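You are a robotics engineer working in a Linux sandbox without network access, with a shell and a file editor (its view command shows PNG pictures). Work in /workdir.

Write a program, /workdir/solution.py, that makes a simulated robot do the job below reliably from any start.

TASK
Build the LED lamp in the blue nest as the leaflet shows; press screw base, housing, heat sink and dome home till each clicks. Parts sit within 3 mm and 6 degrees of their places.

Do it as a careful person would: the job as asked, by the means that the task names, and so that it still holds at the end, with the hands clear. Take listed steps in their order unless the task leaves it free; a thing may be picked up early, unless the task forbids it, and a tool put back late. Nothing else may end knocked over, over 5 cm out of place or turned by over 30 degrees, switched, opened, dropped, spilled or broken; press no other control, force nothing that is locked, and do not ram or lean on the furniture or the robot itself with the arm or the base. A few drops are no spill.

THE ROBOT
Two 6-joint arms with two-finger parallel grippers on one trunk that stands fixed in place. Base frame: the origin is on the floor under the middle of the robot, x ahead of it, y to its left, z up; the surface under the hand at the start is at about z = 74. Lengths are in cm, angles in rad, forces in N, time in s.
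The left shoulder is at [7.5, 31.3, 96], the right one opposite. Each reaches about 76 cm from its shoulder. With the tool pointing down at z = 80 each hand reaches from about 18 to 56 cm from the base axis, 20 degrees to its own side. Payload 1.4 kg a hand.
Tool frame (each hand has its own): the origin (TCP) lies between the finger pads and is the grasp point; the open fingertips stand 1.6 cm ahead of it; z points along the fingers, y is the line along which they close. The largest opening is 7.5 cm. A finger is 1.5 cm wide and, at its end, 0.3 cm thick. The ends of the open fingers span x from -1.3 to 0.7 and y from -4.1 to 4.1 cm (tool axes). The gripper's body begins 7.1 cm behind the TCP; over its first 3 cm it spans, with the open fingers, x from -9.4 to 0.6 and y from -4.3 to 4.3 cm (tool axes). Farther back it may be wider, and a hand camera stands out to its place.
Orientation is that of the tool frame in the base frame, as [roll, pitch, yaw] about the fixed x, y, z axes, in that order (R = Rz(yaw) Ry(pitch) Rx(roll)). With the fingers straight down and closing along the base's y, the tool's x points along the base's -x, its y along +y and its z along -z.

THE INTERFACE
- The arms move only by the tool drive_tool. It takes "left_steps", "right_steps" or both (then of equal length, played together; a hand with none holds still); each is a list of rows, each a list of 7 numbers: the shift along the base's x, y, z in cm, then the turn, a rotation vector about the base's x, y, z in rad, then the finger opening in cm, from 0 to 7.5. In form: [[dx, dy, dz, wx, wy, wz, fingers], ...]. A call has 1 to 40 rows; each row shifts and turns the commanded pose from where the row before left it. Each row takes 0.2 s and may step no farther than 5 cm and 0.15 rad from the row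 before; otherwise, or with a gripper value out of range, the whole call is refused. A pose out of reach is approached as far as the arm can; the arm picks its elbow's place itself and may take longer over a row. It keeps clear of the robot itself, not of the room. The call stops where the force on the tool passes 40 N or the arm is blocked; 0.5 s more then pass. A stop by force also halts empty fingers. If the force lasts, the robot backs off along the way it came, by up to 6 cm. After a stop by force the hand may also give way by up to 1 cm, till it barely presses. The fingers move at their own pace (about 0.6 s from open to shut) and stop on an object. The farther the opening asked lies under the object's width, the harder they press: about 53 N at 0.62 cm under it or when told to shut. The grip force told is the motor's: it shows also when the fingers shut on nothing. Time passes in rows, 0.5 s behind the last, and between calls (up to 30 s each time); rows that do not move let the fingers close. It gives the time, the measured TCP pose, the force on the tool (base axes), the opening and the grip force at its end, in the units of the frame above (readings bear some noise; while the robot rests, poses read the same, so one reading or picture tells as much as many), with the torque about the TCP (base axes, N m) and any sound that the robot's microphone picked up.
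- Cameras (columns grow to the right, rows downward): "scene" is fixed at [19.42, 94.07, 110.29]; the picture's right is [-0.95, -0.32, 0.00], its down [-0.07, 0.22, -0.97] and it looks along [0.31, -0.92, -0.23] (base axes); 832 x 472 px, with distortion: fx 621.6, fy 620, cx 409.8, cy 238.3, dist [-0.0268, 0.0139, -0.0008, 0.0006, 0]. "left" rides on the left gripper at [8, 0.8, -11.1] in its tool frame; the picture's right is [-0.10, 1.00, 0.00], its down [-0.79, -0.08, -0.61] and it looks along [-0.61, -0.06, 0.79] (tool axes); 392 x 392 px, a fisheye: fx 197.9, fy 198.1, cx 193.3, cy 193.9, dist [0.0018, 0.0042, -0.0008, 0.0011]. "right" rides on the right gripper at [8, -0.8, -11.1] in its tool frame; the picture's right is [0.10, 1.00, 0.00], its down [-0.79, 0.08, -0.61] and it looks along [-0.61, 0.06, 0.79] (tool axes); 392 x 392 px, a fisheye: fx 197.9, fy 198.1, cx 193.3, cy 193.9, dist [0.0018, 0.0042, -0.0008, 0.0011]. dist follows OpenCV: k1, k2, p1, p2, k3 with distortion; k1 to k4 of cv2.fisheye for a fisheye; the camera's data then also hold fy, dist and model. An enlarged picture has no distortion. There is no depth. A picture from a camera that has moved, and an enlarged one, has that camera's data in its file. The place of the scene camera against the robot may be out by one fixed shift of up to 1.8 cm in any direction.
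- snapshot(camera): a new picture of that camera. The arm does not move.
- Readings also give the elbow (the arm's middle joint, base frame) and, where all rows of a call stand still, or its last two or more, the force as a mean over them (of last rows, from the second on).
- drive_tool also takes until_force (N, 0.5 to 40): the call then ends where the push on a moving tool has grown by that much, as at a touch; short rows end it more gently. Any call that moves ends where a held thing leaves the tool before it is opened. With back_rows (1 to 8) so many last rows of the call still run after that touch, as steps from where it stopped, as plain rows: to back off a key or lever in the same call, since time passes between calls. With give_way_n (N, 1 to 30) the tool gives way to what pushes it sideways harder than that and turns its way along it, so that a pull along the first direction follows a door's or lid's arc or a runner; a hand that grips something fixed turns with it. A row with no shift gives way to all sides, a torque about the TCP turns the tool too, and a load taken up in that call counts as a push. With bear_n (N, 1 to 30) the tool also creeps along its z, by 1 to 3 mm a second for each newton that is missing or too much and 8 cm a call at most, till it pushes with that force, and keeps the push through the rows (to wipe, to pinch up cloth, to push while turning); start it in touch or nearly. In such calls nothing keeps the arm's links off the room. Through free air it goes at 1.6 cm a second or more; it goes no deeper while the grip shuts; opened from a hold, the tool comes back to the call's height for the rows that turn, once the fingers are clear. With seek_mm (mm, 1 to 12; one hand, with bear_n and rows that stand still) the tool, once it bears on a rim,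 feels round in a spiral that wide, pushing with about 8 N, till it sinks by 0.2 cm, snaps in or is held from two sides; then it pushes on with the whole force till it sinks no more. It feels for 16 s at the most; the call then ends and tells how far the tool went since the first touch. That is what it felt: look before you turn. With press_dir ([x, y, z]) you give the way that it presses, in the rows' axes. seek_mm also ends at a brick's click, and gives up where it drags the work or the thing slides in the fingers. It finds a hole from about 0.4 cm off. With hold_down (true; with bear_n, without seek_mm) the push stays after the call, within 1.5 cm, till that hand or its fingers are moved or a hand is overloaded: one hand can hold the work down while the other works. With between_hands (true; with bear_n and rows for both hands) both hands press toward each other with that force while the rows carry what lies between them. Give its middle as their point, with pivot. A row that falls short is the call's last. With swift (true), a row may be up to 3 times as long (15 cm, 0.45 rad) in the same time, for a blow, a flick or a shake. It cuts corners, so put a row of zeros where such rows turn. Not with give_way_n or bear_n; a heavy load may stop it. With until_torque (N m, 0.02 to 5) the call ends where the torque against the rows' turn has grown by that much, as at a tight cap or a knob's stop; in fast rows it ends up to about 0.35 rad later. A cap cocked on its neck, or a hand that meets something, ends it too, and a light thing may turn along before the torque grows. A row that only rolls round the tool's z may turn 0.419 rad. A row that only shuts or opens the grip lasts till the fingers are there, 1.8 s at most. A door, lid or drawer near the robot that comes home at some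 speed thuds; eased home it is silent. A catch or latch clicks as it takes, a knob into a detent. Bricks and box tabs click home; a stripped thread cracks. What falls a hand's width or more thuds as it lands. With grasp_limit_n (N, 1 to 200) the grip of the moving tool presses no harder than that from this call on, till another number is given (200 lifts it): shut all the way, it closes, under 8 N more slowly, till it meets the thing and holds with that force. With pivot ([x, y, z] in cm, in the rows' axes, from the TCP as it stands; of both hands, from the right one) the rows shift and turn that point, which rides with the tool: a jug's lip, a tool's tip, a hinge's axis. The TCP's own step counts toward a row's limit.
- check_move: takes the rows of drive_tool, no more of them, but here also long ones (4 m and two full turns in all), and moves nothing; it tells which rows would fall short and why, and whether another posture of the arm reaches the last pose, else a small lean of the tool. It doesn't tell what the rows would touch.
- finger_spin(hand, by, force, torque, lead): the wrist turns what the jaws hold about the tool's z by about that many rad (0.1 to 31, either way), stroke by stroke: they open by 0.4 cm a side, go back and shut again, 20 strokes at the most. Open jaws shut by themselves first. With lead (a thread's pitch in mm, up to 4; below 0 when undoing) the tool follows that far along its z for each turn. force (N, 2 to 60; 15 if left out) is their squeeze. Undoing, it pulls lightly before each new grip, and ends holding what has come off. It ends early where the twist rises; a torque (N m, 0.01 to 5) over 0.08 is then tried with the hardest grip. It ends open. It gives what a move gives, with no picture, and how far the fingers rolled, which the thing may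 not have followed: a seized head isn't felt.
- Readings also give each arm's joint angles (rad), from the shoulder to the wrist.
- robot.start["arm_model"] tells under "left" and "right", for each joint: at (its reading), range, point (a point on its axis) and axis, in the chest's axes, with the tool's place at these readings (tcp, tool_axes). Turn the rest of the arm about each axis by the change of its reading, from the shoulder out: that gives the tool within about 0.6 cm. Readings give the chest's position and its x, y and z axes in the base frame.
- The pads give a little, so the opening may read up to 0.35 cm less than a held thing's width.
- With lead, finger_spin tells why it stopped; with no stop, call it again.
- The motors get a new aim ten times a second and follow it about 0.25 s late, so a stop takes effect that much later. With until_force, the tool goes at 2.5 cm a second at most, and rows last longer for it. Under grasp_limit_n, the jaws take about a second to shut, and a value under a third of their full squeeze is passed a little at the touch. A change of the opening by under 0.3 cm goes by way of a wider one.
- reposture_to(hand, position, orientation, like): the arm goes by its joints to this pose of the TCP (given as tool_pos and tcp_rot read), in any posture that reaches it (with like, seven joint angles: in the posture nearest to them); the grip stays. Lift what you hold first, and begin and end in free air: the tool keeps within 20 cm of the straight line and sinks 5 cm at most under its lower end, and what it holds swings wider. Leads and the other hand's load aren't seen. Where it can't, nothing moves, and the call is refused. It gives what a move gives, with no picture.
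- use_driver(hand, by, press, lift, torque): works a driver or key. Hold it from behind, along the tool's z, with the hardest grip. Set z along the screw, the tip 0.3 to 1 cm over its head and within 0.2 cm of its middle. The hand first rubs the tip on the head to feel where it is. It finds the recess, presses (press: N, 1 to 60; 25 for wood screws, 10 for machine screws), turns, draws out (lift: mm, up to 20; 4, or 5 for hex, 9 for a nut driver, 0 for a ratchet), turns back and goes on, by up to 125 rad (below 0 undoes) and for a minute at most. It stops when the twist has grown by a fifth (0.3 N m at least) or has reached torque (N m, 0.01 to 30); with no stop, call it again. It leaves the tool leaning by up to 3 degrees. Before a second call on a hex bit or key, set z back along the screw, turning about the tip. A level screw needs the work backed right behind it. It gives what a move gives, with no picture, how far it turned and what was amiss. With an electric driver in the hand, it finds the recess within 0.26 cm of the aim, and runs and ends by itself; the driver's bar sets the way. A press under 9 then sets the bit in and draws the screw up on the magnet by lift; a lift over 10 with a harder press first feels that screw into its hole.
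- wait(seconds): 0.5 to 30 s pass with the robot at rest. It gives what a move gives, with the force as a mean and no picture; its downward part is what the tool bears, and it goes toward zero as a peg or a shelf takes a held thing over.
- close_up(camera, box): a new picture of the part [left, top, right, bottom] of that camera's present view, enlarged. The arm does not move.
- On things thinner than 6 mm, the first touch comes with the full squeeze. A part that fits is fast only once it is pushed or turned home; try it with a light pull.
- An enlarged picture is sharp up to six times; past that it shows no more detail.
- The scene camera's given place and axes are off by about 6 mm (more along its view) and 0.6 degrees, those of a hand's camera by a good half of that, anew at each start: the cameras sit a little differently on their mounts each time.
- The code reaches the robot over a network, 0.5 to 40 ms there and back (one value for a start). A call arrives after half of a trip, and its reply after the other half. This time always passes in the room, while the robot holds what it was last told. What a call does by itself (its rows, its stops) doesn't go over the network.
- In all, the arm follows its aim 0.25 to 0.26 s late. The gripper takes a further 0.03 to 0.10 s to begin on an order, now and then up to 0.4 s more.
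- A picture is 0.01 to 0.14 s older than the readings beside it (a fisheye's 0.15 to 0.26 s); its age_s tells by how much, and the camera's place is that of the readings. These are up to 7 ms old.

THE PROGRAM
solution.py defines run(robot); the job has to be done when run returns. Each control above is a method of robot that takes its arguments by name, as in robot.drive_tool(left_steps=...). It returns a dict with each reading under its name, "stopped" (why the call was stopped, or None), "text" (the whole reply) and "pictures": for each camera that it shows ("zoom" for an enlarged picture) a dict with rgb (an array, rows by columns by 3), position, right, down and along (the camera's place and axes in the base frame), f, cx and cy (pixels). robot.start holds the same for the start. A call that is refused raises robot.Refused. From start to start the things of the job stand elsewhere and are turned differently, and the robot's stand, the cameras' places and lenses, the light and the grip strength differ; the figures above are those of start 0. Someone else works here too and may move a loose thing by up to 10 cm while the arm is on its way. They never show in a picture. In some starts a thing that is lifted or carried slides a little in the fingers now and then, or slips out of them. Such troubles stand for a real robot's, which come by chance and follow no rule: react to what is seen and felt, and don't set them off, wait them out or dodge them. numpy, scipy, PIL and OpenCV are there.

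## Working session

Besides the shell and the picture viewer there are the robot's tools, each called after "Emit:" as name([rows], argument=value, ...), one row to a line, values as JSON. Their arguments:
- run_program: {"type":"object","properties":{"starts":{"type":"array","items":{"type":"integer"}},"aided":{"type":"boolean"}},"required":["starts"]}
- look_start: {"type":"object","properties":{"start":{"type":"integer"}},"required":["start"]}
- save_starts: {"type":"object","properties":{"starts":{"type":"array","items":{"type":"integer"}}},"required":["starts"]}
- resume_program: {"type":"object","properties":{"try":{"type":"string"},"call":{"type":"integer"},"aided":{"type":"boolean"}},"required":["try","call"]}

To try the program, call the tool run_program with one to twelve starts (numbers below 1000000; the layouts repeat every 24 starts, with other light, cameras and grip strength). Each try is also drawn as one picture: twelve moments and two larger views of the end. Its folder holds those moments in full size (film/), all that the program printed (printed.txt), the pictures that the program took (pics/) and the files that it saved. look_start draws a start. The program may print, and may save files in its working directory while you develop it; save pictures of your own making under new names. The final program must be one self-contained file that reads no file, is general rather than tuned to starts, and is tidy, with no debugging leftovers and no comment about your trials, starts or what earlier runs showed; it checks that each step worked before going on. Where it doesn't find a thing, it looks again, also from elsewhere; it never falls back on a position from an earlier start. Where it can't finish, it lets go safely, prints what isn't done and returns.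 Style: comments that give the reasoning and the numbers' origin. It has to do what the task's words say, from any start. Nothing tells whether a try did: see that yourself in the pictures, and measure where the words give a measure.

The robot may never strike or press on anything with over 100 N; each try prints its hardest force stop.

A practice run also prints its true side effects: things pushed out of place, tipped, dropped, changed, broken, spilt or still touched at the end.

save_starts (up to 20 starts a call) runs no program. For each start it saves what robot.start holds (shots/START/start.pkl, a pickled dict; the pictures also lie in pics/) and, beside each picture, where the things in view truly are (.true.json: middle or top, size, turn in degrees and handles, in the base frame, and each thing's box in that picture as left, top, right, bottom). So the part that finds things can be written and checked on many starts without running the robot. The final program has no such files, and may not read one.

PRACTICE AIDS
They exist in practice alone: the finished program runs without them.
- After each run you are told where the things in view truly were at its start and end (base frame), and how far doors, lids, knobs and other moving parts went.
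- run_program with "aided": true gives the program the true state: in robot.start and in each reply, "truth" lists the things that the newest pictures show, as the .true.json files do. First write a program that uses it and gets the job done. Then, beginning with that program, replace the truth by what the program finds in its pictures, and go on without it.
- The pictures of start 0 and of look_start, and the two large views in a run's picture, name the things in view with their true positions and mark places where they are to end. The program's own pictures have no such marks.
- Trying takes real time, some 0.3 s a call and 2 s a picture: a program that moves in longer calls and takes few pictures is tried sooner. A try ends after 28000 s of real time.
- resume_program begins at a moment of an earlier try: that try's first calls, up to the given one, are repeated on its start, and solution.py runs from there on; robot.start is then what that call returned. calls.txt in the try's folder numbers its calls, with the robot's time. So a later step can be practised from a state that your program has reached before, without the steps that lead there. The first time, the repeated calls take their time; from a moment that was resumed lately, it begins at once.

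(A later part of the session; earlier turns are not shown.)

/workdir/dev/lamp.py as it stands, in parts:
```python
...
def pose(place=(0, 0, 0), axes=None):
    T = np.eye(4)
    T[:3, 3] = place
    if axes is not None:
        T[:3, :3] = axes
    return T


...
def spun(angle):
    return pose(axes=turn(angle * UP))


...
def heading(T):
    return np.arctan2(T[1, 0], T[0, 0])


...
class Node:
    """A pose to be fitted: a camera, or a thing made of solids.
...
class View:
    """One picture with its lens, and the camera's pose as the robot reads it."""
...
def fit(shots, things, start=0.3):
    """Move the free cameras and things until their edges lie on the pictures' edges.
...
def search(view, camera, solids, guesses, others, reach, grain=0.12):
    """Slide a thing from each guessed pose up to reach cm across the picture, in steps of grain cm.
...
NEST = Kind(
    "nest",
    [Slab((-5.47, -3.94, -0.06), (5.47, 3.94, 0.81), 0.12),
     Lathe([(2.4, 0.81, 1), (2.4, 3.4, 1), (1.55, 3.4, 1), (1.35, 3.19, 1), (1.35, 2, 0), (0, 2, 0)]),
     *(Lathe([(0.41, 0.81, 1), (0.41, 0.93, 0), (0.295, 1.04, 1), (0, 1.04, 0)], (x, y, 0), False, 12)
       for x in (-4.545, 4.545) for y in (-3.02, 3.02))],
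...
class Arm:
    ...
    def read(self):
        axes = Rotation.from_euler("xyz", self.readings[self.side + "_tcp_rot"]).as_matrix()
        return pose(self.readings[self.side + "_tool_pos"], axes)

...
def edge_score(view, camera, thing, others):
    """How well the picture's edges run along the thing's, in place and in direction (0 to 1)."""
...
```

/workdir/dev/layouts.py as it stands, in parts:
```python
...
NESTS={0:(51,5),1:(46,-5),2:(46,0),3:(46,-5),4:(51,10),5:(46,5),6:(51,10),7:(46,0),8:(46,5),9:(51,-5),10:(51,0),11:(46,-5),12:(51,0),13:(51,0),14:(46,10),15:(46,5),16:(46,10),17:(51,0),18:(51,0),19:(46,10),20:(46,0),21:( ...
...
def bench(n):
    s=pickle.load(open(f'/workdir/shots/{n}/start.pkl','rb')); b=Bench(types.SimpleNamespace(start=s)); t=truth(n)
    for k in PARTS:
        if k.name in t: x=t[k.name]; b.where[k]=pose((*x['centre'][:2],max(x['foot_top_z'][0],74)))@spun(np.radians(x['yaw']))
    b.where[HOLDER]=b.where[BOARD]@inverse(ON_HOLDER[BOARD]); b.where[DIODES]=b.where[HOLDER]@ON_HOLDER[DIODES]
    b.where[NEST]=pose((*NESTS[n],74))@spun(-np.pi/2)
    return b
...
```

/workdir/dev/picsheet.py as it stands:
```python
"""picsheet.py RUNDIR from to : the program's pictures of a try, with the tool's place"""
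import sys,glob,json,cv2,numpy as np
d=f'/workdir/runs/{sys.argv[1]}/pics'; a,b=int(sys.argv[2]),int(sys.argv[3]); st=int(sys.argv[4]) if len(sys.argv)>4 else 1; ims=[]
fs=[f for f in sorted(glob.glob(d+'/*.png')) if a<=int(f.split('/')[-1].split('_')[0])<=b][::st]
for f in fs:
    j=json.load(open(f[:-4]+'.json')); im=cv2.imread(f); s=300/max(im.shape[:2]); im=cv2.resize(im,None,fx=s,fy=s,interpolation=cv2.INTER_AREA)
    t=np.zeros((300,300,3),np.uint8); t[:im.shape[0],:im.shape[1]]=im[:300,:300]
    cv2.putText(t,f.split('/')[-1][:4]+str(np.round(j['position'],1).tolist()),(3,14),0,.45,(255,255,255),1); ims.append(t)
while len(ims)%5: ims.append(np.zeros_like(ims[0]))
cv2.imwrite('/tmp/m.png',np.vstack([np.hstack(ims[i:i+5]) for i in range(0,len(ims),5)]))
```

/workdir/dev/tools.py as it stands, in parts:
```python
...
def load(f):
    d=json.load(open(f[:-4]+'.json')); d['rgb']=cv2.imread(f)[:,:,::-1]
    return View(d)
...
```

View /tmp/m.png

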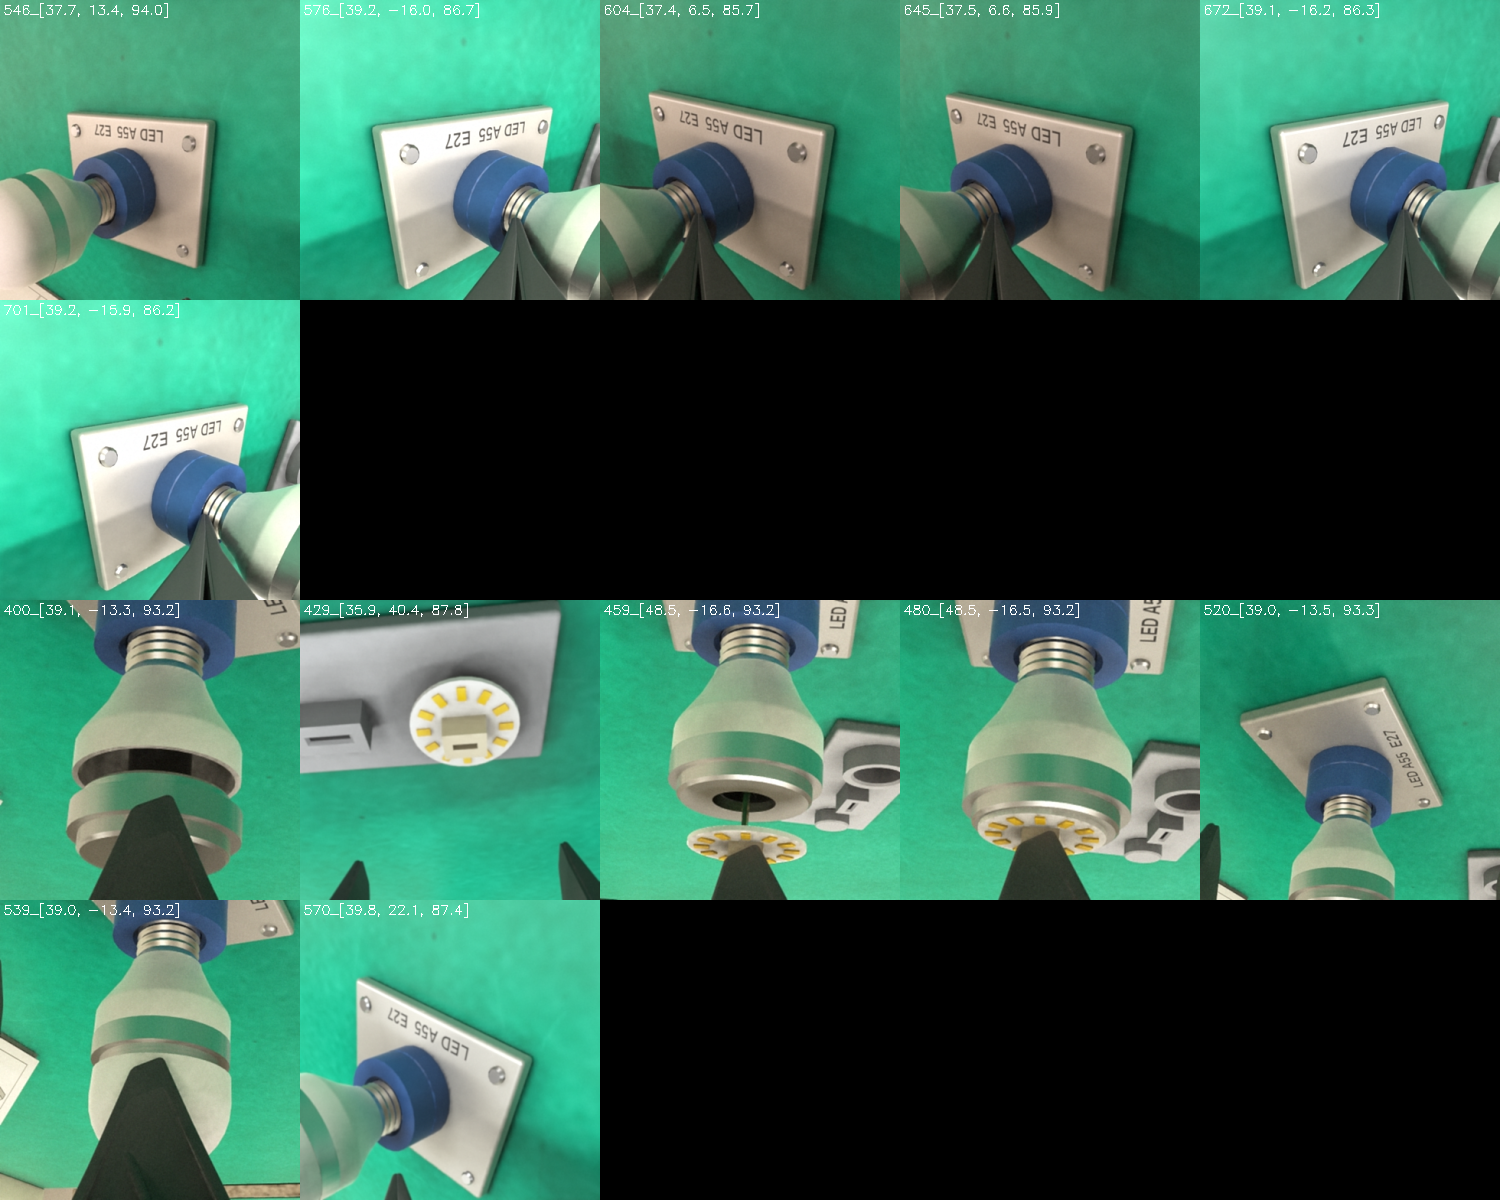

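```bash
cd /workdir/dev; cat > t_nestyaw.py <<'E'
from layouts import *
for n in range(24):
    s=pickle.load(open(f'/workdir/shots/{n}/start.pkl','rb')); p=s['pictures']['scene']
    K=np.array([[p['f'],0,p['cx']],[0,p['fy'],p['cy']],[0,0,1]])
    q=dict(p); q['rgb']=cv2.undistort(np.asarray(p['rgb']),K,np.array(p['dist'])); v=View(q)
    T0=pose((*NESTS[n],74))
    best=None
    for a in np.radians(range(-120,-59,5)):
        T=search(v,v.read,NEST.solids,[T0@spun(a)],[],3.0,0.12)[0]
        nd=Node(T,NEST.solids,0.5,(0.005,0.005,0.2)); fit([(v,Node(v.read))],[nd],0.3)
        sc=edge_score(v,v.read,nd,[])
        if best is None or sc>best[0]: best=(sc,np.degrees(heading(nd.T)))
    print(n,round(best[0],2),round(best[1],1),end=' | ')
E
python3 t_nestyaw.py; echo; ls ../runs | awk -F'_start' '{ if ($2%24==17 || $2%24==5) print }' | tr '\n' ' '; python3 picsheet.py 065_start409 400 540 9
```

```text
0 0.6 -89.0 | 1 0.7 -83.3 | 2 0.69 -89.9 | 3 0.65 -93.0 | 4 0.69 -89.9 | 5 0.62 -88.4 | 6 0.66 -92.4 | 7 0.64 -96.6 | 8 0.67 -92.9 | 9 0.68 -91.9 | 10 0.7 -92.6 | 11 0.65 -90.0 | 12 0.66 -99.6 | 13 0.74 -89.9 | 14 0.69 -89.9 | 15 0.77 -91.0 | 16 0.65 -94.9 | 17 0.73 -90.1 | 18 0.72 -91.1 | 19 0.68 -87.2 | 20 0.74 -89.3 | 21 0.74 -87.8 | 22 0.7 -89.0 | 23 0.69 -89.8 | 
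011_start5 015_start5 023_start29 026_start53 027_start77 030_start101 031_start125 049_start149 050_start173 051_start173 052_start173 053_start173 054_start197 058_start221 059_start17 061_start245 064_start65 065_start413 
```

View /tmp/m.png

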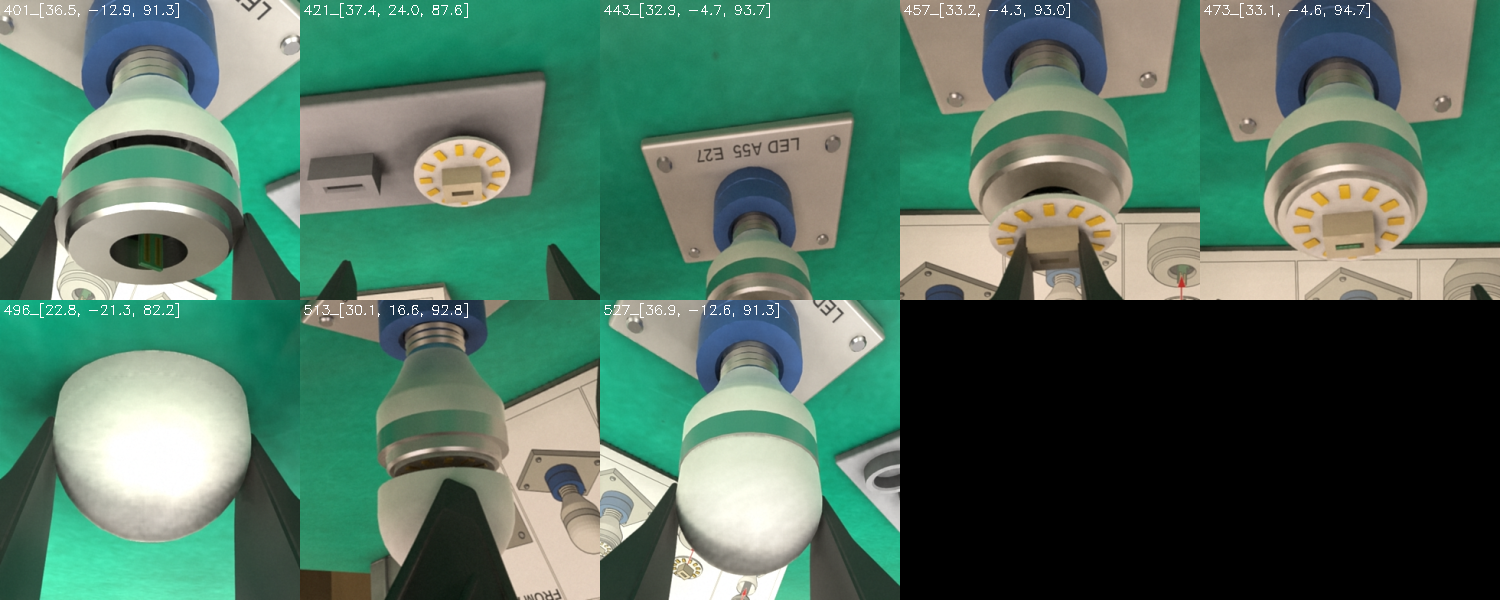

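```bash
cd /workdir/dev; python3 picsheet.py 064_start65 330 623 14
```

```text
(no output)
```

View /tmp/m.png

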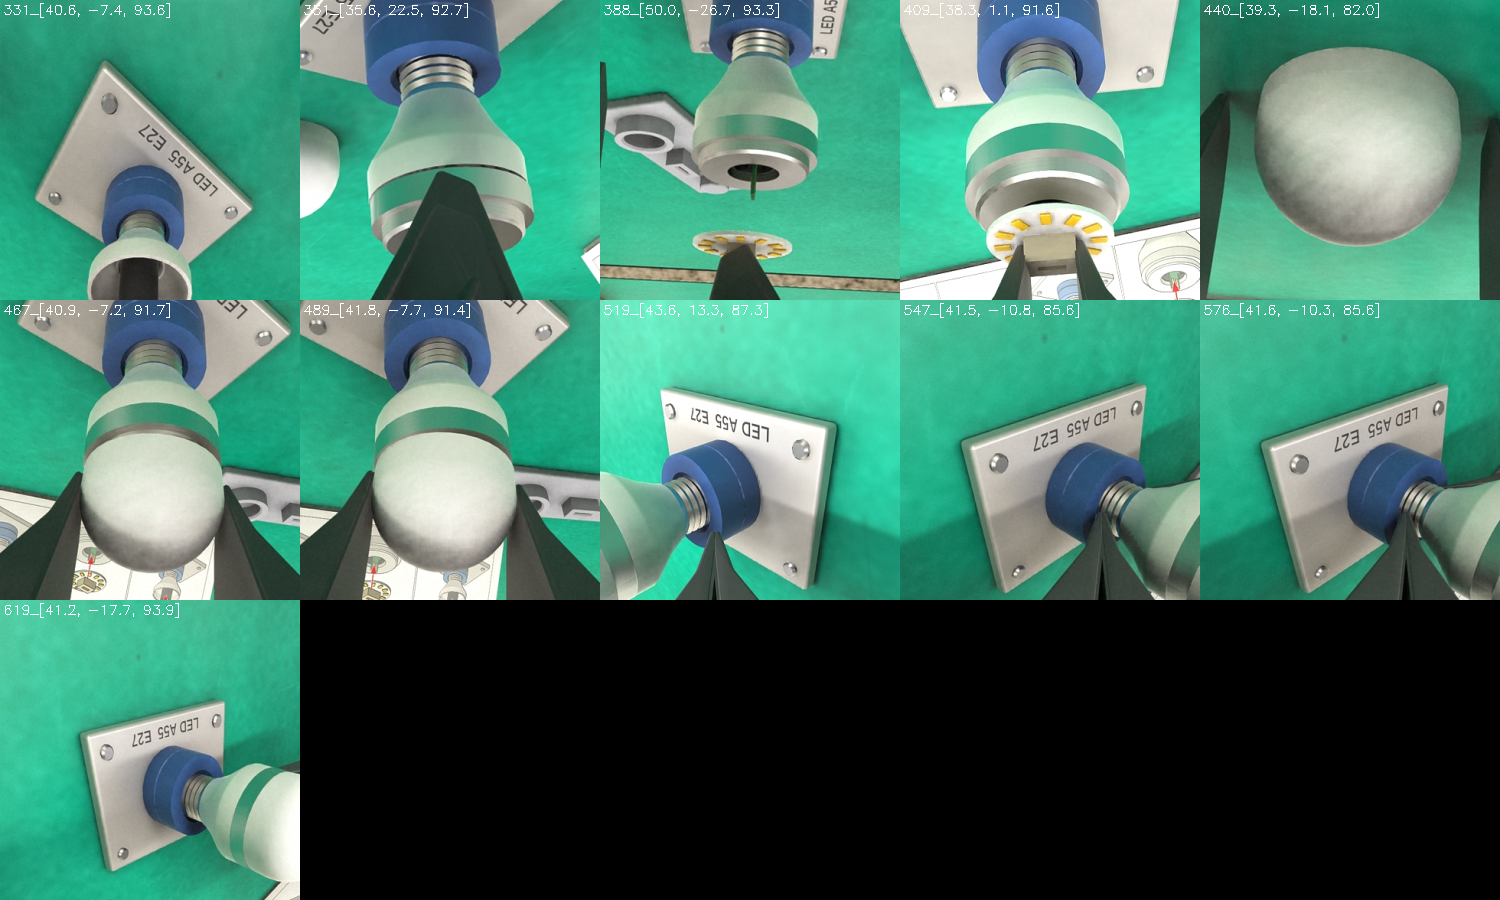

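```bash
cd /workdir/dev; cat debug.py; ls ../runs/062_start*/ | head -20
```

```text
"""Practice wrapper: logs what lamp.py does to log.txt and its fits to fits.pkl."""
import lamp, pickle, time, traceback, copy, numpy as np, functools, os
from lamp import *
np.set_printoptions(precision=2,suppress=True,linewidth=200,floatmode='fixed')
class S: n=0; truth={}; t0=time.time(); job=None; depth=0; nfit=0; t=0; out=None; fits=None; npic=0
def log(*a):
    print(f'[{S.n} {S.t:.0f}s]',*a,file=S.out,flush=True)
def lean(T): return np.arccos(np.clip(T[2,2],-1,1))
def deg(x): return np.degrees(x)
def ps(T): return f'{T[:3,3]} lean{deg(T[:2,2])} yaw{deg(heading(T)):.1f}'
def tr(k):
    t=S.truth.get(k.name)
    return f"TRUE {t['centre'][:2]} z{t['foot_top_z'][0]} tilt{t['tilt']} yaw{t['yaw']}" if t else ''
class Proxy:
    def __init__(s,r): s.r=r; s.start=r.start; s.Refused=r.Refused; s.note(r.start)
    def note(s,rep):
        for t in rep.get('truth') or []: S.truth[t['name']]=t
        S.t=rep.get('t',S.t)
        for p in (rep.get('pictures') or {}).values():
            S.npic+=1; p['id']=S.npic
            cv2.imwrite(f'v/{S.npic}.jpg',np.asarray(p['rgb'])[:,:,::-1],[cv2.IMWRITE_JPEG_QUALITY,95,cv2.IMWRITE_JPEG_SAMPLING_FACTOR,cv2.IMWRITE_JPEG_SAMPLING_FACTOR_444])
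    def __getattr__(s,n):
        def f(**kw):
            rep=getattr(s.r,n)(**kw); S.n+=1; s.note(rep)
            if n in('close_up','snapshot'):
                if 'heard' in rep or 'heard' in rep['text']: log('REPLY',n,None,rep['text'])
            else:
                ex=[l for l in rep['text'].split('\n') if not l.startswith(('t:','left','right','chest','stops so'))]
                if ex or rep['stopped']: log('REPLY',n,rep['stopped'],ex,[k for k in rep if not k.startswith(('t','left','right','chest','pict','stopped'))])
            return rep
        return f
def wrap(obj,name,after=None,before=None):
    if not hasattr(obj,name): return
    f=getattr(obj,name)
    @functools.wraps(f)
    def g(*a,**k):
        try:
            if before: before(*a)
        except Exception as e: log('LOGGER',name,repr(e))
        r=f(*a,**k)
        try:
            if after: after(r,*a)
        except Exception as e: log('LOGGER',name,repr(e))
        return r
    setattr(obj,name,g)
def light(v):
    w=copy.copy(v); w.rgb=None; w.__dict__.pop('fields',None); return w
def install():
    def vinit(r,v,p): v.id=p.get('id')
    wrap(View,'__init__',vinit)
    def afit(r,shots,things,*a,**k):
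        S.nfit+=1; pickle.dump((S.nfit,S.n,[(light(v),c) for v,c in shots],things,a,dict(S.truth)),S.fits); S.fits.flush()
        S.q=' '.join(f'{t.quality:.2f}' for t in things if t.show)
        if len(shots)==2: S.q=' '.join(f'{m:.0f}/{n:.0f}' for m,n in np.vstack([things[0].tally,shots[0][1].tally+shots[1][1].tally-things[0].tally]))
    wrap(lamp,'fit',afit)
    J=Bench
    def bgo(a,*x): S.go=True
    def astep(r,a,*x):
        if getattr(S,'go',0): S.go=False; log('go',a.side,a.lead[:3],deg(a.lead[3:]),a.read[:3,3],*([r['text'][:300].replace('\n','|'),r['text'][-200:].replace('\n','|')] if np.linalg.norm(a.lead[:3])>2 else []))
    wrap(Arm,'go',None,bgo); wrap(Arm,'step',astep)
    wrap(Trouble,'__init__',lambda r,s,*a:log('TROUBLE',*a))
    wrap(J,'calibrate_mount',lambda r,j,a:log('mount',a.side,r,a.mount[:3,3],f'f{S.nfit}',S.q))
    wrap(J,'sight_nest',lambda r,j,a,*x:log('sight_nest',a.side,r,a.drift[:3],deg(a.drift[3:]),f'f{S.nfit}',S.q))
    wrap(J,'find_nest',lambda r,j,a,*x:log('find_nest',a.side,r,a.drift[:3],deg(a.drift[3:]),ps(j.where[NEST]) if r else '',f'f{S.nfit}',S.q))
    S.rec=[]
    wrap(lamp,'recognise',lambda r,k,*a,**kw:S.rec.append(f'{k.name.split()[0][:3]}{k.name.split()[-1][:2]}:{r[0]:.2f}/{r[1][2,3]:.1f}'))
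    wrap(J,'identify',lambda r,j,a,s,*x:log('identify',s[:2],f'{r[0]:.2f}',r[1].name,r[2][:3,3],tr(r[1]) if r[0]>.5 else '',f'f{S.nfit}',*S.rec),lambda *a:S.rec.clear())
    wrap(J,'find_holder',lambda r,j,a,*x:log('holder',S.rec[-1],ps(j.where[HOLDER]) if HOLDER in j.where else None,tr(HOLDER),f'f{S.nfit}'))
    wrap(Step,'sight',lambda r,j,*x:log('sight',S.rec[-1],ps(j.where[j.part]),'tool',j.arm.tool[:3,3],tr(j.part),f'f{S.nfit}'))
    def arib(r,v,c,s,h):
        b=RIB_TURNS[r.argmax()]; riv=r[np.abs(wrapped(RIB_TURNS-b,np.pi))>.25].max(); d=unit(c[:3,3]-s[:3,3]-4.4*UP)
        log(f'ribs v{v.id} yaw {deg(wrapped(b+heading(s),np.pi)):.0f} ev {r.max():.2f} rival {riv:.2f} elev {deg(np.arcsin(d[2])):.0f}',tr(SLEEVE))
    wrap(lamp,'rib_evidence',arib)
    wrap(Step,'plan',lambda r,j,*x,**k:log('PLAN',j.part.name,j.arm.side,f'yaw {deg(facing(j.where[j.part]@j.grip)):.0f} tilt {180-deg(lean(j.grip)):.0f} endyaw {deg(facing(j.bench.seat_of(j.part)@spun(j.end)@j.grip)):.0f}'))
    def ames(r,j,*x,**k):
        a,p,b=j.arm,j.part,j.bench
        o=j.offset(); B=turn(a.bearing(a.tool[:3,3])*UP)
        log('meas',(b.seat_of(p)[:3,:3]@(o[:3,3]*(1,1,0))@B)[:2],f'h{o[2,3]:.2f}','rot',deg(turn_vector(o[:3,:3])).round(1).tolist(),'lead',(a.aim-a.read)[:3,3]@B,'F',(np.array(a.readings[a.side+'_contact_force'])@B).round(0).tolist(),'held',(inverse(a.tool)@j.where[p])[:3,3],f'o{a.opening:.2f}',f'L{deg(lean(j.where[BASE])):.1f}',f'f{S.nfit}',S.q,tr(p))
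    wrap(Step,'measure',ames)
    wrap(Step,'match',lambda r,j,*x:r or log('NOMATCH',*x,f'f{S.nfit}',S.q))
    wrap(Step,'pick',lambda r,j,*a:log('PICKED',j.part.name,j.arm.opening,j.arm.readings[j.arm.side+'_finger_force']))
    wrap(Step,'release',None,lambda j:log('RELEASE',j.part.name))
    def aset(r,j,*x): S.off=j.offset()
    wrap(Step,'measure',aset)
    def ains(r,j):
        o,p=S.off,j.part; log(f'INSPECT {p.name} {r} off{o[:3,3]} rot{deg(turn_vector(o[:3,:3]))} {ps(inverse(j.where[NEST])@j.where[p])} {tr(p)}')
        with open('state.pkl','ab') as f: pickle.dump((S.n,p.name,{k.name:v for k,v in j.where.items()},[(x.mount,x.drift,x.aim,x.fingers,x.drift_at_nest) for x in j.bench.arms],[k.name for k in j.bench.caught]),f)
    wrap(Step,'sits_right',ains)
    wrap(Pinch,'run',lambda r,j:log('PRESSED',[] if BASE in j.bench.caught else 'no',tr(HOUSING)),lambda j:log('PRESS',tr(HOUSING)))
    wrap(Pinch,'bear_down',lambda r,j:log('BORNE'),lambda j:log('BEAR',j.yaw))
    wrap(Pinch,'sight',lambda r,j,a:log('tip',a.side[0],r,'lead',a.lead[:3],np.round(a.readings[a.side+'_contact_force']).tolist(),tr(HOUSING)))
    wrap(J,'lamp_stands',lambda r,j,a:log('STANDS',a.side,r,f'f{S.nfit}',S.rec[-1].split(':')[1]))
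    wrap(Step,'take',lambda r,j:log('TOOK',j.part.name,np.array(j.grip_error()),j.arm.opening))
    wrap(Step,'reach_round',lambda r,j:log('ROUND',j.part.name,np.array(j.grip_error())))
    wrap(J,'__init__',lambda r,j,*a:setattr(S,'job',j))
def run(robot,mode):
    os.makedirs('v',exist_ok=True); cv2.setNumThreads(1)
    S.out=open('log.txt','w'); S.fits=open('fits.pkl','wb'); install(); S.t0=time.time(); c0=time.process_time()
    pickle.dump(dict(robot.start),open('start.pkl','wb')); P=Proxy(robot)
    try:
        if mode=='full': lamp.run(P)
        else:
            import exps; getattr(exps,mode)(P)
    except Exception:
        log(traceback.format_exc()); print(traceback.format_exc().strip().split('\n')[-1][:200])
        for c in ('scene','left','right'): P.snapshot(camera=c)
        P.wait(seconds=3); P.snapshot(camera='scene'); log('END',S.truth)
    print(f'real {time.time()-S.t0:.0f}s cpu {time.process_time()-c0:.0f}s done {len(S.job.done) if S.job else 0} ')
../runs/062_start252/:
calls.txt
film
film.png
fits.pkl
log.txt
pics
printed.txt
solution.py
start.pkl
v

../runs/062_start253/:
calls.txt
film
film.png
fits.pkl
log.txt
pics
printed.txt
```

```bash
cd /workdir/dev; cat > t_yaw.py <<'E'
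import glob,re,sys,pickle
import numpy as np
def w(a,p): return (a+p/2)%p-p/2
for d in sorted(sum([glob.glob(f'/workdir/runs/{r}_start*') for r in sys.argv[1:]],[])):
    try: L=open(d+'/log.txt').read().split('\n')
    except: continue
    out=[]
    def y(l):
        m=re.search(r'TRUE.*yaw(-?[\d.]+)',l); return float(m.group(1)) if m else np.nan
    for nm in ('driver sleeve','driver board','diode board'):
        ls=[l for l in L if 'INSPECT '+nm+' True' in l]
        out.append(f'{w(y(ls[-1])+90,180):4.0f}' if ls else '   -')
    pr=[l for l in L if re.search(r'\] PRESS(ED)? ',l)]
    ch=[f'{w(y(b)-y(a),360):+.0f}({int(b[1:].split()[0])-int(a[1:].split()[0])})' for a,b in zip(pr[::2],pr[1::2])]
    print(d.split('/')[-1],*out,'pinch',*ch)
E
python3 t_yaw.py 054 058 061 062
```

```text
054_start178   -1    1    0 pinch +3(108) +1(81) +1(73)
054_start192    1    2    1 pinch +1(108)
054_start193   -1    3    0 pinch -1(72)
054_start194    0    2   -1 pinch -3(60)
054_start195   18    2    0 pinch +0(86) +4(69)
054_start196    2    2    1 pinch +1(68)
054_start197    0    2    0 pinch -3(66)
054_start198    2    1    1 pinch +2(81)
054_start199    2    0    1 pinch +1(64)
054_start200    2    1    0 pinch +2(55)
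054_start201    7   -2   -2 pinch -2(73)
054_start203   -7    0    - pinch
058_start216    2    1    0 pinch +5(68)
058_start217   -1    1    0 pinch -1(50)
058_start218   -1    1    0 pinch -1(64)
058_start219    1    2    0 pinch +3(89)
058_start220    3    0   -1 pinch +2(77)
058_start221   -2    1    0 pinch +1(67)
058_start222    1    1    1 pinch +0(79)
058_start223    3    1   -1 pinch +1(72)
058_start224    2    1    0 pinch +0(77)
058_start225    8   -1    0 pinch -2(62) +7(83) +0(91) +0(93) +0(99)
058_start226   -2    1   -1 pinch -3(61)
058_start227   -2    0   -1 pinch +6(64)
061_start240    1    0   -3 pinch +4(100)
061_start244    2    0    0 pinch +2(57)
061_start245    5    1   -1 pinch -1(83)
061_start248    0    0   -2 pinch +4(70)
061_start251   -2    0    0 pinch +1(69)
061_start36    0   -2   -2 pinch +5(68)
061_start37   -1    1   -1 pinch -1(122) +4(77) -1(55)
061_start39   -1    0   -1 pinch +0(72)
061_start42    1    0    0 pinch
061_start44   -1    0    - pinch
061_start45   -1    1    0 pinch
061_start47    1   -1   -2 pinch -3(87)
062_start252    -    -    - pinch
062_start253    0    1   -1 pinch -2(79)
062_start255    0    0    0 pinch +0(81) +0(63)
062_start258    1    0   -1 pinch -1(73)
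062_start260   -1    1    0 pinch -1(82) -1(85) -5(77)
062_start261    1    4    3 pinch -1(93) +0(61)
062_start262    0    1    0 pinch +0(74)
062_start264    2    0   -2 pinch +6(86)
062_start268    2    1   -2 pinch +4(76)
062_start270   17    0   -1 pinch +3(64)
062_start272    2    1    0 pinch +4(72)
062_start275   -2   -1    0 pinch -1(74)
```

```bash
cd /workdir/runs; for r in 062_start264 058_start227 062_start268; do echo == $r; awk '/\] PRESS /{p=1} p' $r/log.txt | grep -E "tip |BEAR|BORNE|REPLY|PRESS" | sed -E 's/TRUE \[[^]]*\]//; s/ +/ /g' | tail -n 32 | cut -c1-140; done
```

```text
== 062_start264
[522 524s] tip r [ 0.20 -5.33 6.79] lead [ 0.10 0.30 -0.62] [6.0, 0.0, -2.0] z77.9 tilt0 yaw78.0
[524 526s] tip r [ 0.00 -3.52 4.85] lead [ 0.22 0.26 -0.57] [-3.0, -2.0, 2.0] z77.9 tilt0 yaw78.0
[526 527s] tip r [ 0.24 -2.66 4.32] lead [ 0.08 0.35 -0.53] [-12.0, -3.0, 2.0] z77.9 tilt0 yaw78.0
[528 529s] tip r [ 0.03 -2.08 3.99] lead [-0.02 0.29 -0.74] [0.0, -0.0, 0.0] z77.9 tilt0 yaw78.0
[530 530s] tip r [-0.14 -1.76 3.81] lead [ 0.15 0.21 -0.70] [-4.0, -2.0, 1.0] z77.9 tilt0 yaw78.0
[532 531s] tip r [ 0.17 -1.62 4.23] lead [ 0.07 0.23 -0.40] [-6.0, -2.0, 1.0] z77.9 tilt0 yaw78.0
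[534 532s] tip r [-0.15 -1.70 3.61] lead [ 0.14 0.00 -0.72] [5.0, 2.0, -0.0] z77.9 tilt0 yaw78.0
[536 534s] tip r [-0.08 -1.75 3.62] lead [ 0.23 0.04 -0.27] [2.0, 1.0, -1.0] z77.9 tilt0 yaw78.0
[538 535s] tip r [-0.07 -1.75 3.66] lead [0.32 0.03 0.02] [8.0, 2.0, -3.0] z77.9 tilt0 yaw78.0
[540 536s] tip r [ 0.02 -1.71 3.91] lead [0.17 0.29 0.18] [-3.0, -2.0, -1.0] z77.9 tilt0 yaw78.0
[540 536s] BEAR 0.08
[541 536s] tip l [0.09 1.76 4.09] lead [ 0.03 -0.15 -0.21] [-1.0, 0.0, -1.0] z77.9 tilt0 yaw78.0
[542 536s] tip r [ 0.01 -1.71 3.92] lead [0.17 0.29 0.18] [-3.0, -2.0, -1.0] z77.9 tilt0 yaw78.0
[545 538s] tip l [0.08 1.76 4.05] lead [-0.02 -0.14 -0.33] [-1.0, 1.0, 0.0] z77.9 tilt0 yaw78.0
[546 538s] tip r [-0.06 -1.64 3.74] lead [ 0.07 0.35 -0.03] [12.0, 4.0, -3.0] z77.9 tilt0 yaw78.0
[549 541s] tip l [0.09 1.75 3.86] lead [-0.06 -0.14 -0.41] [0.0, 1.0, 1.0] z77.9 tilt0 yaw78.0
[550 541s] tip r [-0.06 -1.64 3.74] lead [0.25 0.26 0.10] [3.0, 1.0, -1.0] z77.9 tilt0 yaw78.0
[553 543s] tip l [0.07 1.59 3.72] lead [-0.09 -0.15 -0.38] [-0.0, 0.0, 1.0] z77.9 tilt0 yaw79.0
[554 543s] tip r [-0.07 -1.55 3.75] lead [ 0.33 0.38 -0.06] [-0.0, -2.0, -1.0] z77.9 tilt0 yaw79.0
[557 545s] tip l [0.08 1.55 3.69] lead [-0.12 -0.29 -0.35] [-0.0, 1.0, 1.0] z77.9 tilt1 yaw81.0
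[558 545s] tip r [ 0.04 -1.55 3.82] lead [ 0.28 0.53 -0.14] [-2.0, -1.0, 0.0] z77.9 tilt1 yaw81.0
[561 547s] tip l [0.08 1.55 3.68] lead [-0.16 -0.47 -0.35] [0.0, 2.0, 2.0] z77.8 tilt2 yaw83.0
[562 547s] tip r [ 0.14 -1.54 3.83] lead [ 0.18 0.67 -0.26] [-4.0, -3.0, 0.0] z77.8 tilt2 yaw83.0
[565 550s] tip l [0.08 1.55 3.68] lead [-0.19 -0.66 -0.35] [2.0, 2.0, 2.0] z77.8 tilt2 yaw83.0
[566 550s] tip r [ 0.16 -1.53 3.84] lead [ 0.08 0.84 -0.44] [1.0, -2.0, 0.0] z77.8 tilt2 yaw83.0
[569 552s] tip l [0.08 1.55 3.68] lead [-0.22 -0.85 -0.35] [3.0, 3.0, 2.0] z77.7 tilt2 yaw84.0
[570 552s] tip r [ 0.18 -1.53 3.74] lead [-0.01 0.98 -0.56] [9.0, -1.0, -0.0] z77.7 tilt2 yaw84.0
[573 554s] tip l [0.08 1.55 3.68] lead [-0.25 -1.03 -0.37] [1.0, 4.0, 2.0] z77.7 tilt3 yaw83.0
[574 554s] tip r [ 0.17 -1.53 3.73] lead [-0.07 1.01 -0.49] [2.0, -3.0, 1.0] z77.7 tilt3 yaw83.0
[576 556s] REPLY drive_tool None ['heard: snap'] ['heard']
[576 556s] BORNE
[583 570s] PRESSED [] z77.8 tilt0 yaw84.0
== 058_start227
[483 454s] PRESS z77.8 tilt0 yaw143.0
[493 477s] tip l [-0.01 4.89 6.72] lead [-0.01 0.09 -0.37] [-2.0, 2.0, 2.0] z77.8 tilt0 yaw143.0
[495 479s] tip l [-0.47 3.47 4.76] lead [ 0.19 -0.14 -0.27] [-2.0, 2.0, 1.0] z77.8 tilt0 yaw143.0
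[497 481s] tip l [-0.02 2.38 4.37] lead [ 0.03 -0.07 -0.22] [-2.0, 1.0, 0.0] z77.8 tilt0 yaw143.0
[499 482s] tip l [-0.21 1.84 4.31] lead [ 0.05 -0.06 -0.38] [1.0, 0.0, 1.0] z77.8 tilt0 yaw143.0
[501 484s] tip l [-0.13 1.79 3.91] lead [ 0.17 0.08 -0.24] [-2.0, 1.0, 1.0] z77.8 tilt0 yaw143.0
[508 494s] tip r [ 0.21 -5.24 6.79] lead [ 0.02 0.13 -0.57] [1.0, -0.0, 1.0] z77.8 tilt0 yaw143.0
[510 496s] tip r [-0.03 -3.49 4.38] lead [-0.02 0.10 -0.56] [1.0, -1.0, -0.0] z77.8 tilt0 yaw143.0
[512 498s] tip r [-0.18 -2.59 4.09] lead [ 0.12 0.09 -0.51] [-7.0, -2.0, 1.0] z77.8 tilt0 yaw143.0
[514 499s] tip r [ 0.03 -2.02 4.15] lead [ 0.07 0.06 -0.46] [-6.0, -1.0, 1.0] z77.8 tilt0 yaw143.0
[516 500s] tip r [-0.00 -1.69 3.92] lead [ 0.08 -0.05 -0.35] [1.0, -1.0, -0.0] z77.8 tilt0 yaw143.0
[516 500s] BEAR 0.0
[517 500s] tip l [-0.10 1.78 3.91] lead [ 0.12 0.05 -0.26] [-1.0, 0.0, 1.0] z77.8 tilt0 yaw143.0
[518 500s] tip r [-0.00 -1.69 3.92] lead [ 0.08 -0.05 -0.35] [1.0, -1.0, -0.0] z77.8 tilt0 yaw143.0
[521 503s] tip l [0.01 1.72 3.91] lead [ 0.12 -0.01 -0.27] [-2.0, 0.0, 0.0] z77.8 tilt0 yaw143.0
[522 503s] tip r [ 0.00 -1.49 3.94] lead [ 0.12 -0.05 -0.35] [1.0, -1.0, 1.0] z77.8 tilt0 yaw143.0
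[525 505s] tip l [0.11 1.59 3.94] lead [ 0.04 -0.09 -0.29] [-2.0, 1.0, 1.0] z77.8 tilt0 yaw143.0
[526 505s] tip r [ 0.00 -1.49 3.93] lead [ 0.11 0.16 -0.36] [1.0, -1.0, 0.0] z77.8 tilt0 yaw143.0
[529 507s] tip l [0.11 1.59 3.94] lead [-0.00 -0.26 -0.29] [0.0, 1.0, 1.0] z77.8 tilt1 yaw144.0
[530 507s] tip r [ 0.05 -1.49 3.90] lead [ 0.08 0.32 -0.32] [-7.0, -2.0, 1.0] z77.8 tilt1 yaw144.0
[533 510s] tip l [0.10 1.59 3.92] lead [-0.04 -0.43 -0.25] [-2.0, 3.0, 2.0] z77.7 tilt1 yaw146.0
[534 510s] tip r [ 0.09 -1.48 3.86] lead [ 0.01 0.48 -0.29] [-4.0, -3.0, 1.0] z77.7 tilt1 yaw146.0
[537 512s] tip l [0.08 1.58 3.83] lead [-0.06 -0.57 -0.20] [1.0, 2.0, 1.0] z77.7 tilt1 yaw149.0
[538 512s] tip r [ 0.17 -1.46 3.82] lead [-0.12 0.64 -0.28] [-1.0, -2.0, 0.0] z77.7 tilt1 yaw149.0
[540 514s] REPLY drive_tool None ['heard: snap'] ['heard']
[540 514s] BORNE
[547 528s] PRESSED [] z77.8 tilt0 yaw149.0
== 062_start268
[545 538s] tip l [-0.06 5.03 7.05] lead [-0.21 0.10 -0.63] [0.0, 1.0, 2.0] z77.8 tilt0 yaw94.0
[547 540s] tip l [-0.25 3.40 4.62] lead [-0.23 0.06 -0.46] [-1.0, 1.0, 1.0] z77.8 tilt0 yaw94.0
[549 542s] tip l [-0.26 2.46 4.13] lead [-0.21 0.13 -0.46] [6.0, 1.0, -2.0] z77.8 tilt0 yaw94.0
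[551 543s] tip l [-0.18 1.93 4.05] lead [-0.29 0.07 -0.57] [0.0, 0.0, 0.0] z77.8 tilt0 yaw94.0
[553 544s] tip l [-0.37 1.75 3.66] lead [-0.05 0.00 -0.21] [-2.0, 0.0, 1.0] z77.8 tilt0 yaw94.0
[555 545s] tip l [0.05 1.64 3.95] lead [0.01 0.08 0.04] [-1.0, 0.0, 0.0] z77.8 tilt0 yaw94.0
[562 557s] tip r [ 0.46 -5.00 6.31] lead [-0.18 -0.02 -0.14] [-7.0, -2.0, 2.0] z77.8 tilt0 yaw94.0
[564 559s] tip r [ 0.10 -3.41 4.31] lead [-0.20 -0.10 -0.09] [-11.0, -5.0, 2.0] z77.8 tilt0 yaw94.0
[566 560s] tip r [-0.01 -2.65 3.78] lead [-0.27 -0.12 -0.05] [-10.0, -4.0, 2.0] z77.8 tilt0 yaw94.0
[568 562s] tip r [-0.07 -2.18 3.74] lead [-0.15 0.02 0.33] [-3.0, -2.0, 0.0] z77.8 tilt0 yaw94.0
[570 563s] tip r [ 0.19 -1.80 4.21] lead [-0.19 -0.02 0.32] [-8.0, -4.0, 1.0] z77.8 tilt0 yaw94.0
[572 564s] tip r [ 0.06 -1.72 3.95] lead [-0.29 -0.02 0.22] [9.0, 4.0, -3.0] z77.8 tilt0 yaw94.0
[572 564s] BEAR 0.2
[573 564s] tip l [0.09 1.67 3.99] lead [-0.02 0.07 -0.00] [-0.0, -0.0, 0.0] z77.8 tilt0 yaw94.0
[574 564s] tip r [ 0.06 -1.72 3.95] lead [-0.29 -0.02 0.22] [9.0, 4.0, -3.0] z77.8 tilt0 yaw94.0
[577 567s] tip l [0.12 1.67 3.96] lead [-0.09 0.10 -0.15] [1.0, -0.0, -0.0] z77.8 tilt0 yaw94.0
[578 567s] tip r [ 0.01 -1.73 3.83] lead [-0.23 0.02 0.19] [1.0, 1.0, 0.0] z77.8 tilt0 yaw94.0
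[581 569s] tip l [0.15 1.67 3.95] lead [-0.17 0.07 -0.26] [1.0, -0.0, 0.0] z77.8 tilt0 yaw94.0
[582 569s] tip r [-0.02 -1.72 3.72] lead [-0.19 0.00 0.08] [2.0, 0.0, -0.0] z77.8 tilt0 yaw94.0
[585 571s] tip l [0.01 1.69 3.77] lead [-0.10 0.09 -0.32] [0.0, 0.0, 0.0] z77.8 tilt0 yaw94.0
[586 571s] tip r [-0.02 -1.71 3.69] lead [-0.18 -0.01 -0.04] [-2.0, -2.0, 1.0] z77.8 tilt0 yaw94.0
[589 573s] tip l [0.08 1.67 3.76] lead [-0.13 -0.00 -0.39] [0.0, 0.0, 0.0] z77.7 tilt2 yaw94.0
[590 573s] tip r [ 0.05 -1.54 3.73] lead [-0.18 0.00 -0.04] [-9.0, -4.0, 2.0] z77.7 tilt2 yaw94.0
[593 576s] tip l [0.06 1.63 3.73] lead [-0.12 -0.08 -0.36] [1.0, 0.0, 0.0] z77.7 tilt2 yaw97.0
[594 576s] tip r [ 0.15 -1.52 3.74] lead [-0.32 0.15 -0.09] [-3.0, -2.0, 1.0] z77.7 tilt2 yaw97.0
[597 578s] tip l [-0.05 1.60 3.60] lead [-0.06 -0.22 -0.25] [1.0, 0.0, -1.0] z77.7 tilt2 yaw98.0
[598 578s] tip r [ 0.16 -1.51 3.72] lead [-0.40 0.33 -0.09] [-2.0, -3.0, 2.0] z77.7 tilt2 yaw98.0
[601 580s] tip l [-0.05 1.59 3.60] lead [-0.04 -0.40 -0.24] [-0.0, 2.0, 1.0] z77.7 tilt2 yaw98.0
[602 580s] tip r [ 0.17 -1.51 3.70] lead [-0.46 0.49 -0.18] [-7.0, -6.0, 3.0] z77.7 tilt2 yaw98.0
[604 582s] REPLY drive_tool None ['heard: snap'] ['heard']
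[604 582s] BORNE
[611 596s] PRESSED [] z77.8 tilt0 yaw98.0
```

```bash
cd /workdir/dev; grep -n "^def " exps.py; awk '/^def pinch/{p=1} p' exps.py | head -60; cp ../solution.py final_064.py; cp -r src src_064
```

```text
2:def lampz(t): return ' '.join(f"{x['name'].split()[-1]} {x['centre']} t{x['tilt']}" for x in t if x['name'] in ('screw base','lamp housing'))
3:def restore(robot,run,name):
16:def press(P):
27:def watch(job):
38:def press2(P):
43:def peek(P):
51:def out(P):
60:def press3(P):
78:def tipper(P):
102:def lost(P):
115:def tipped(P):
```

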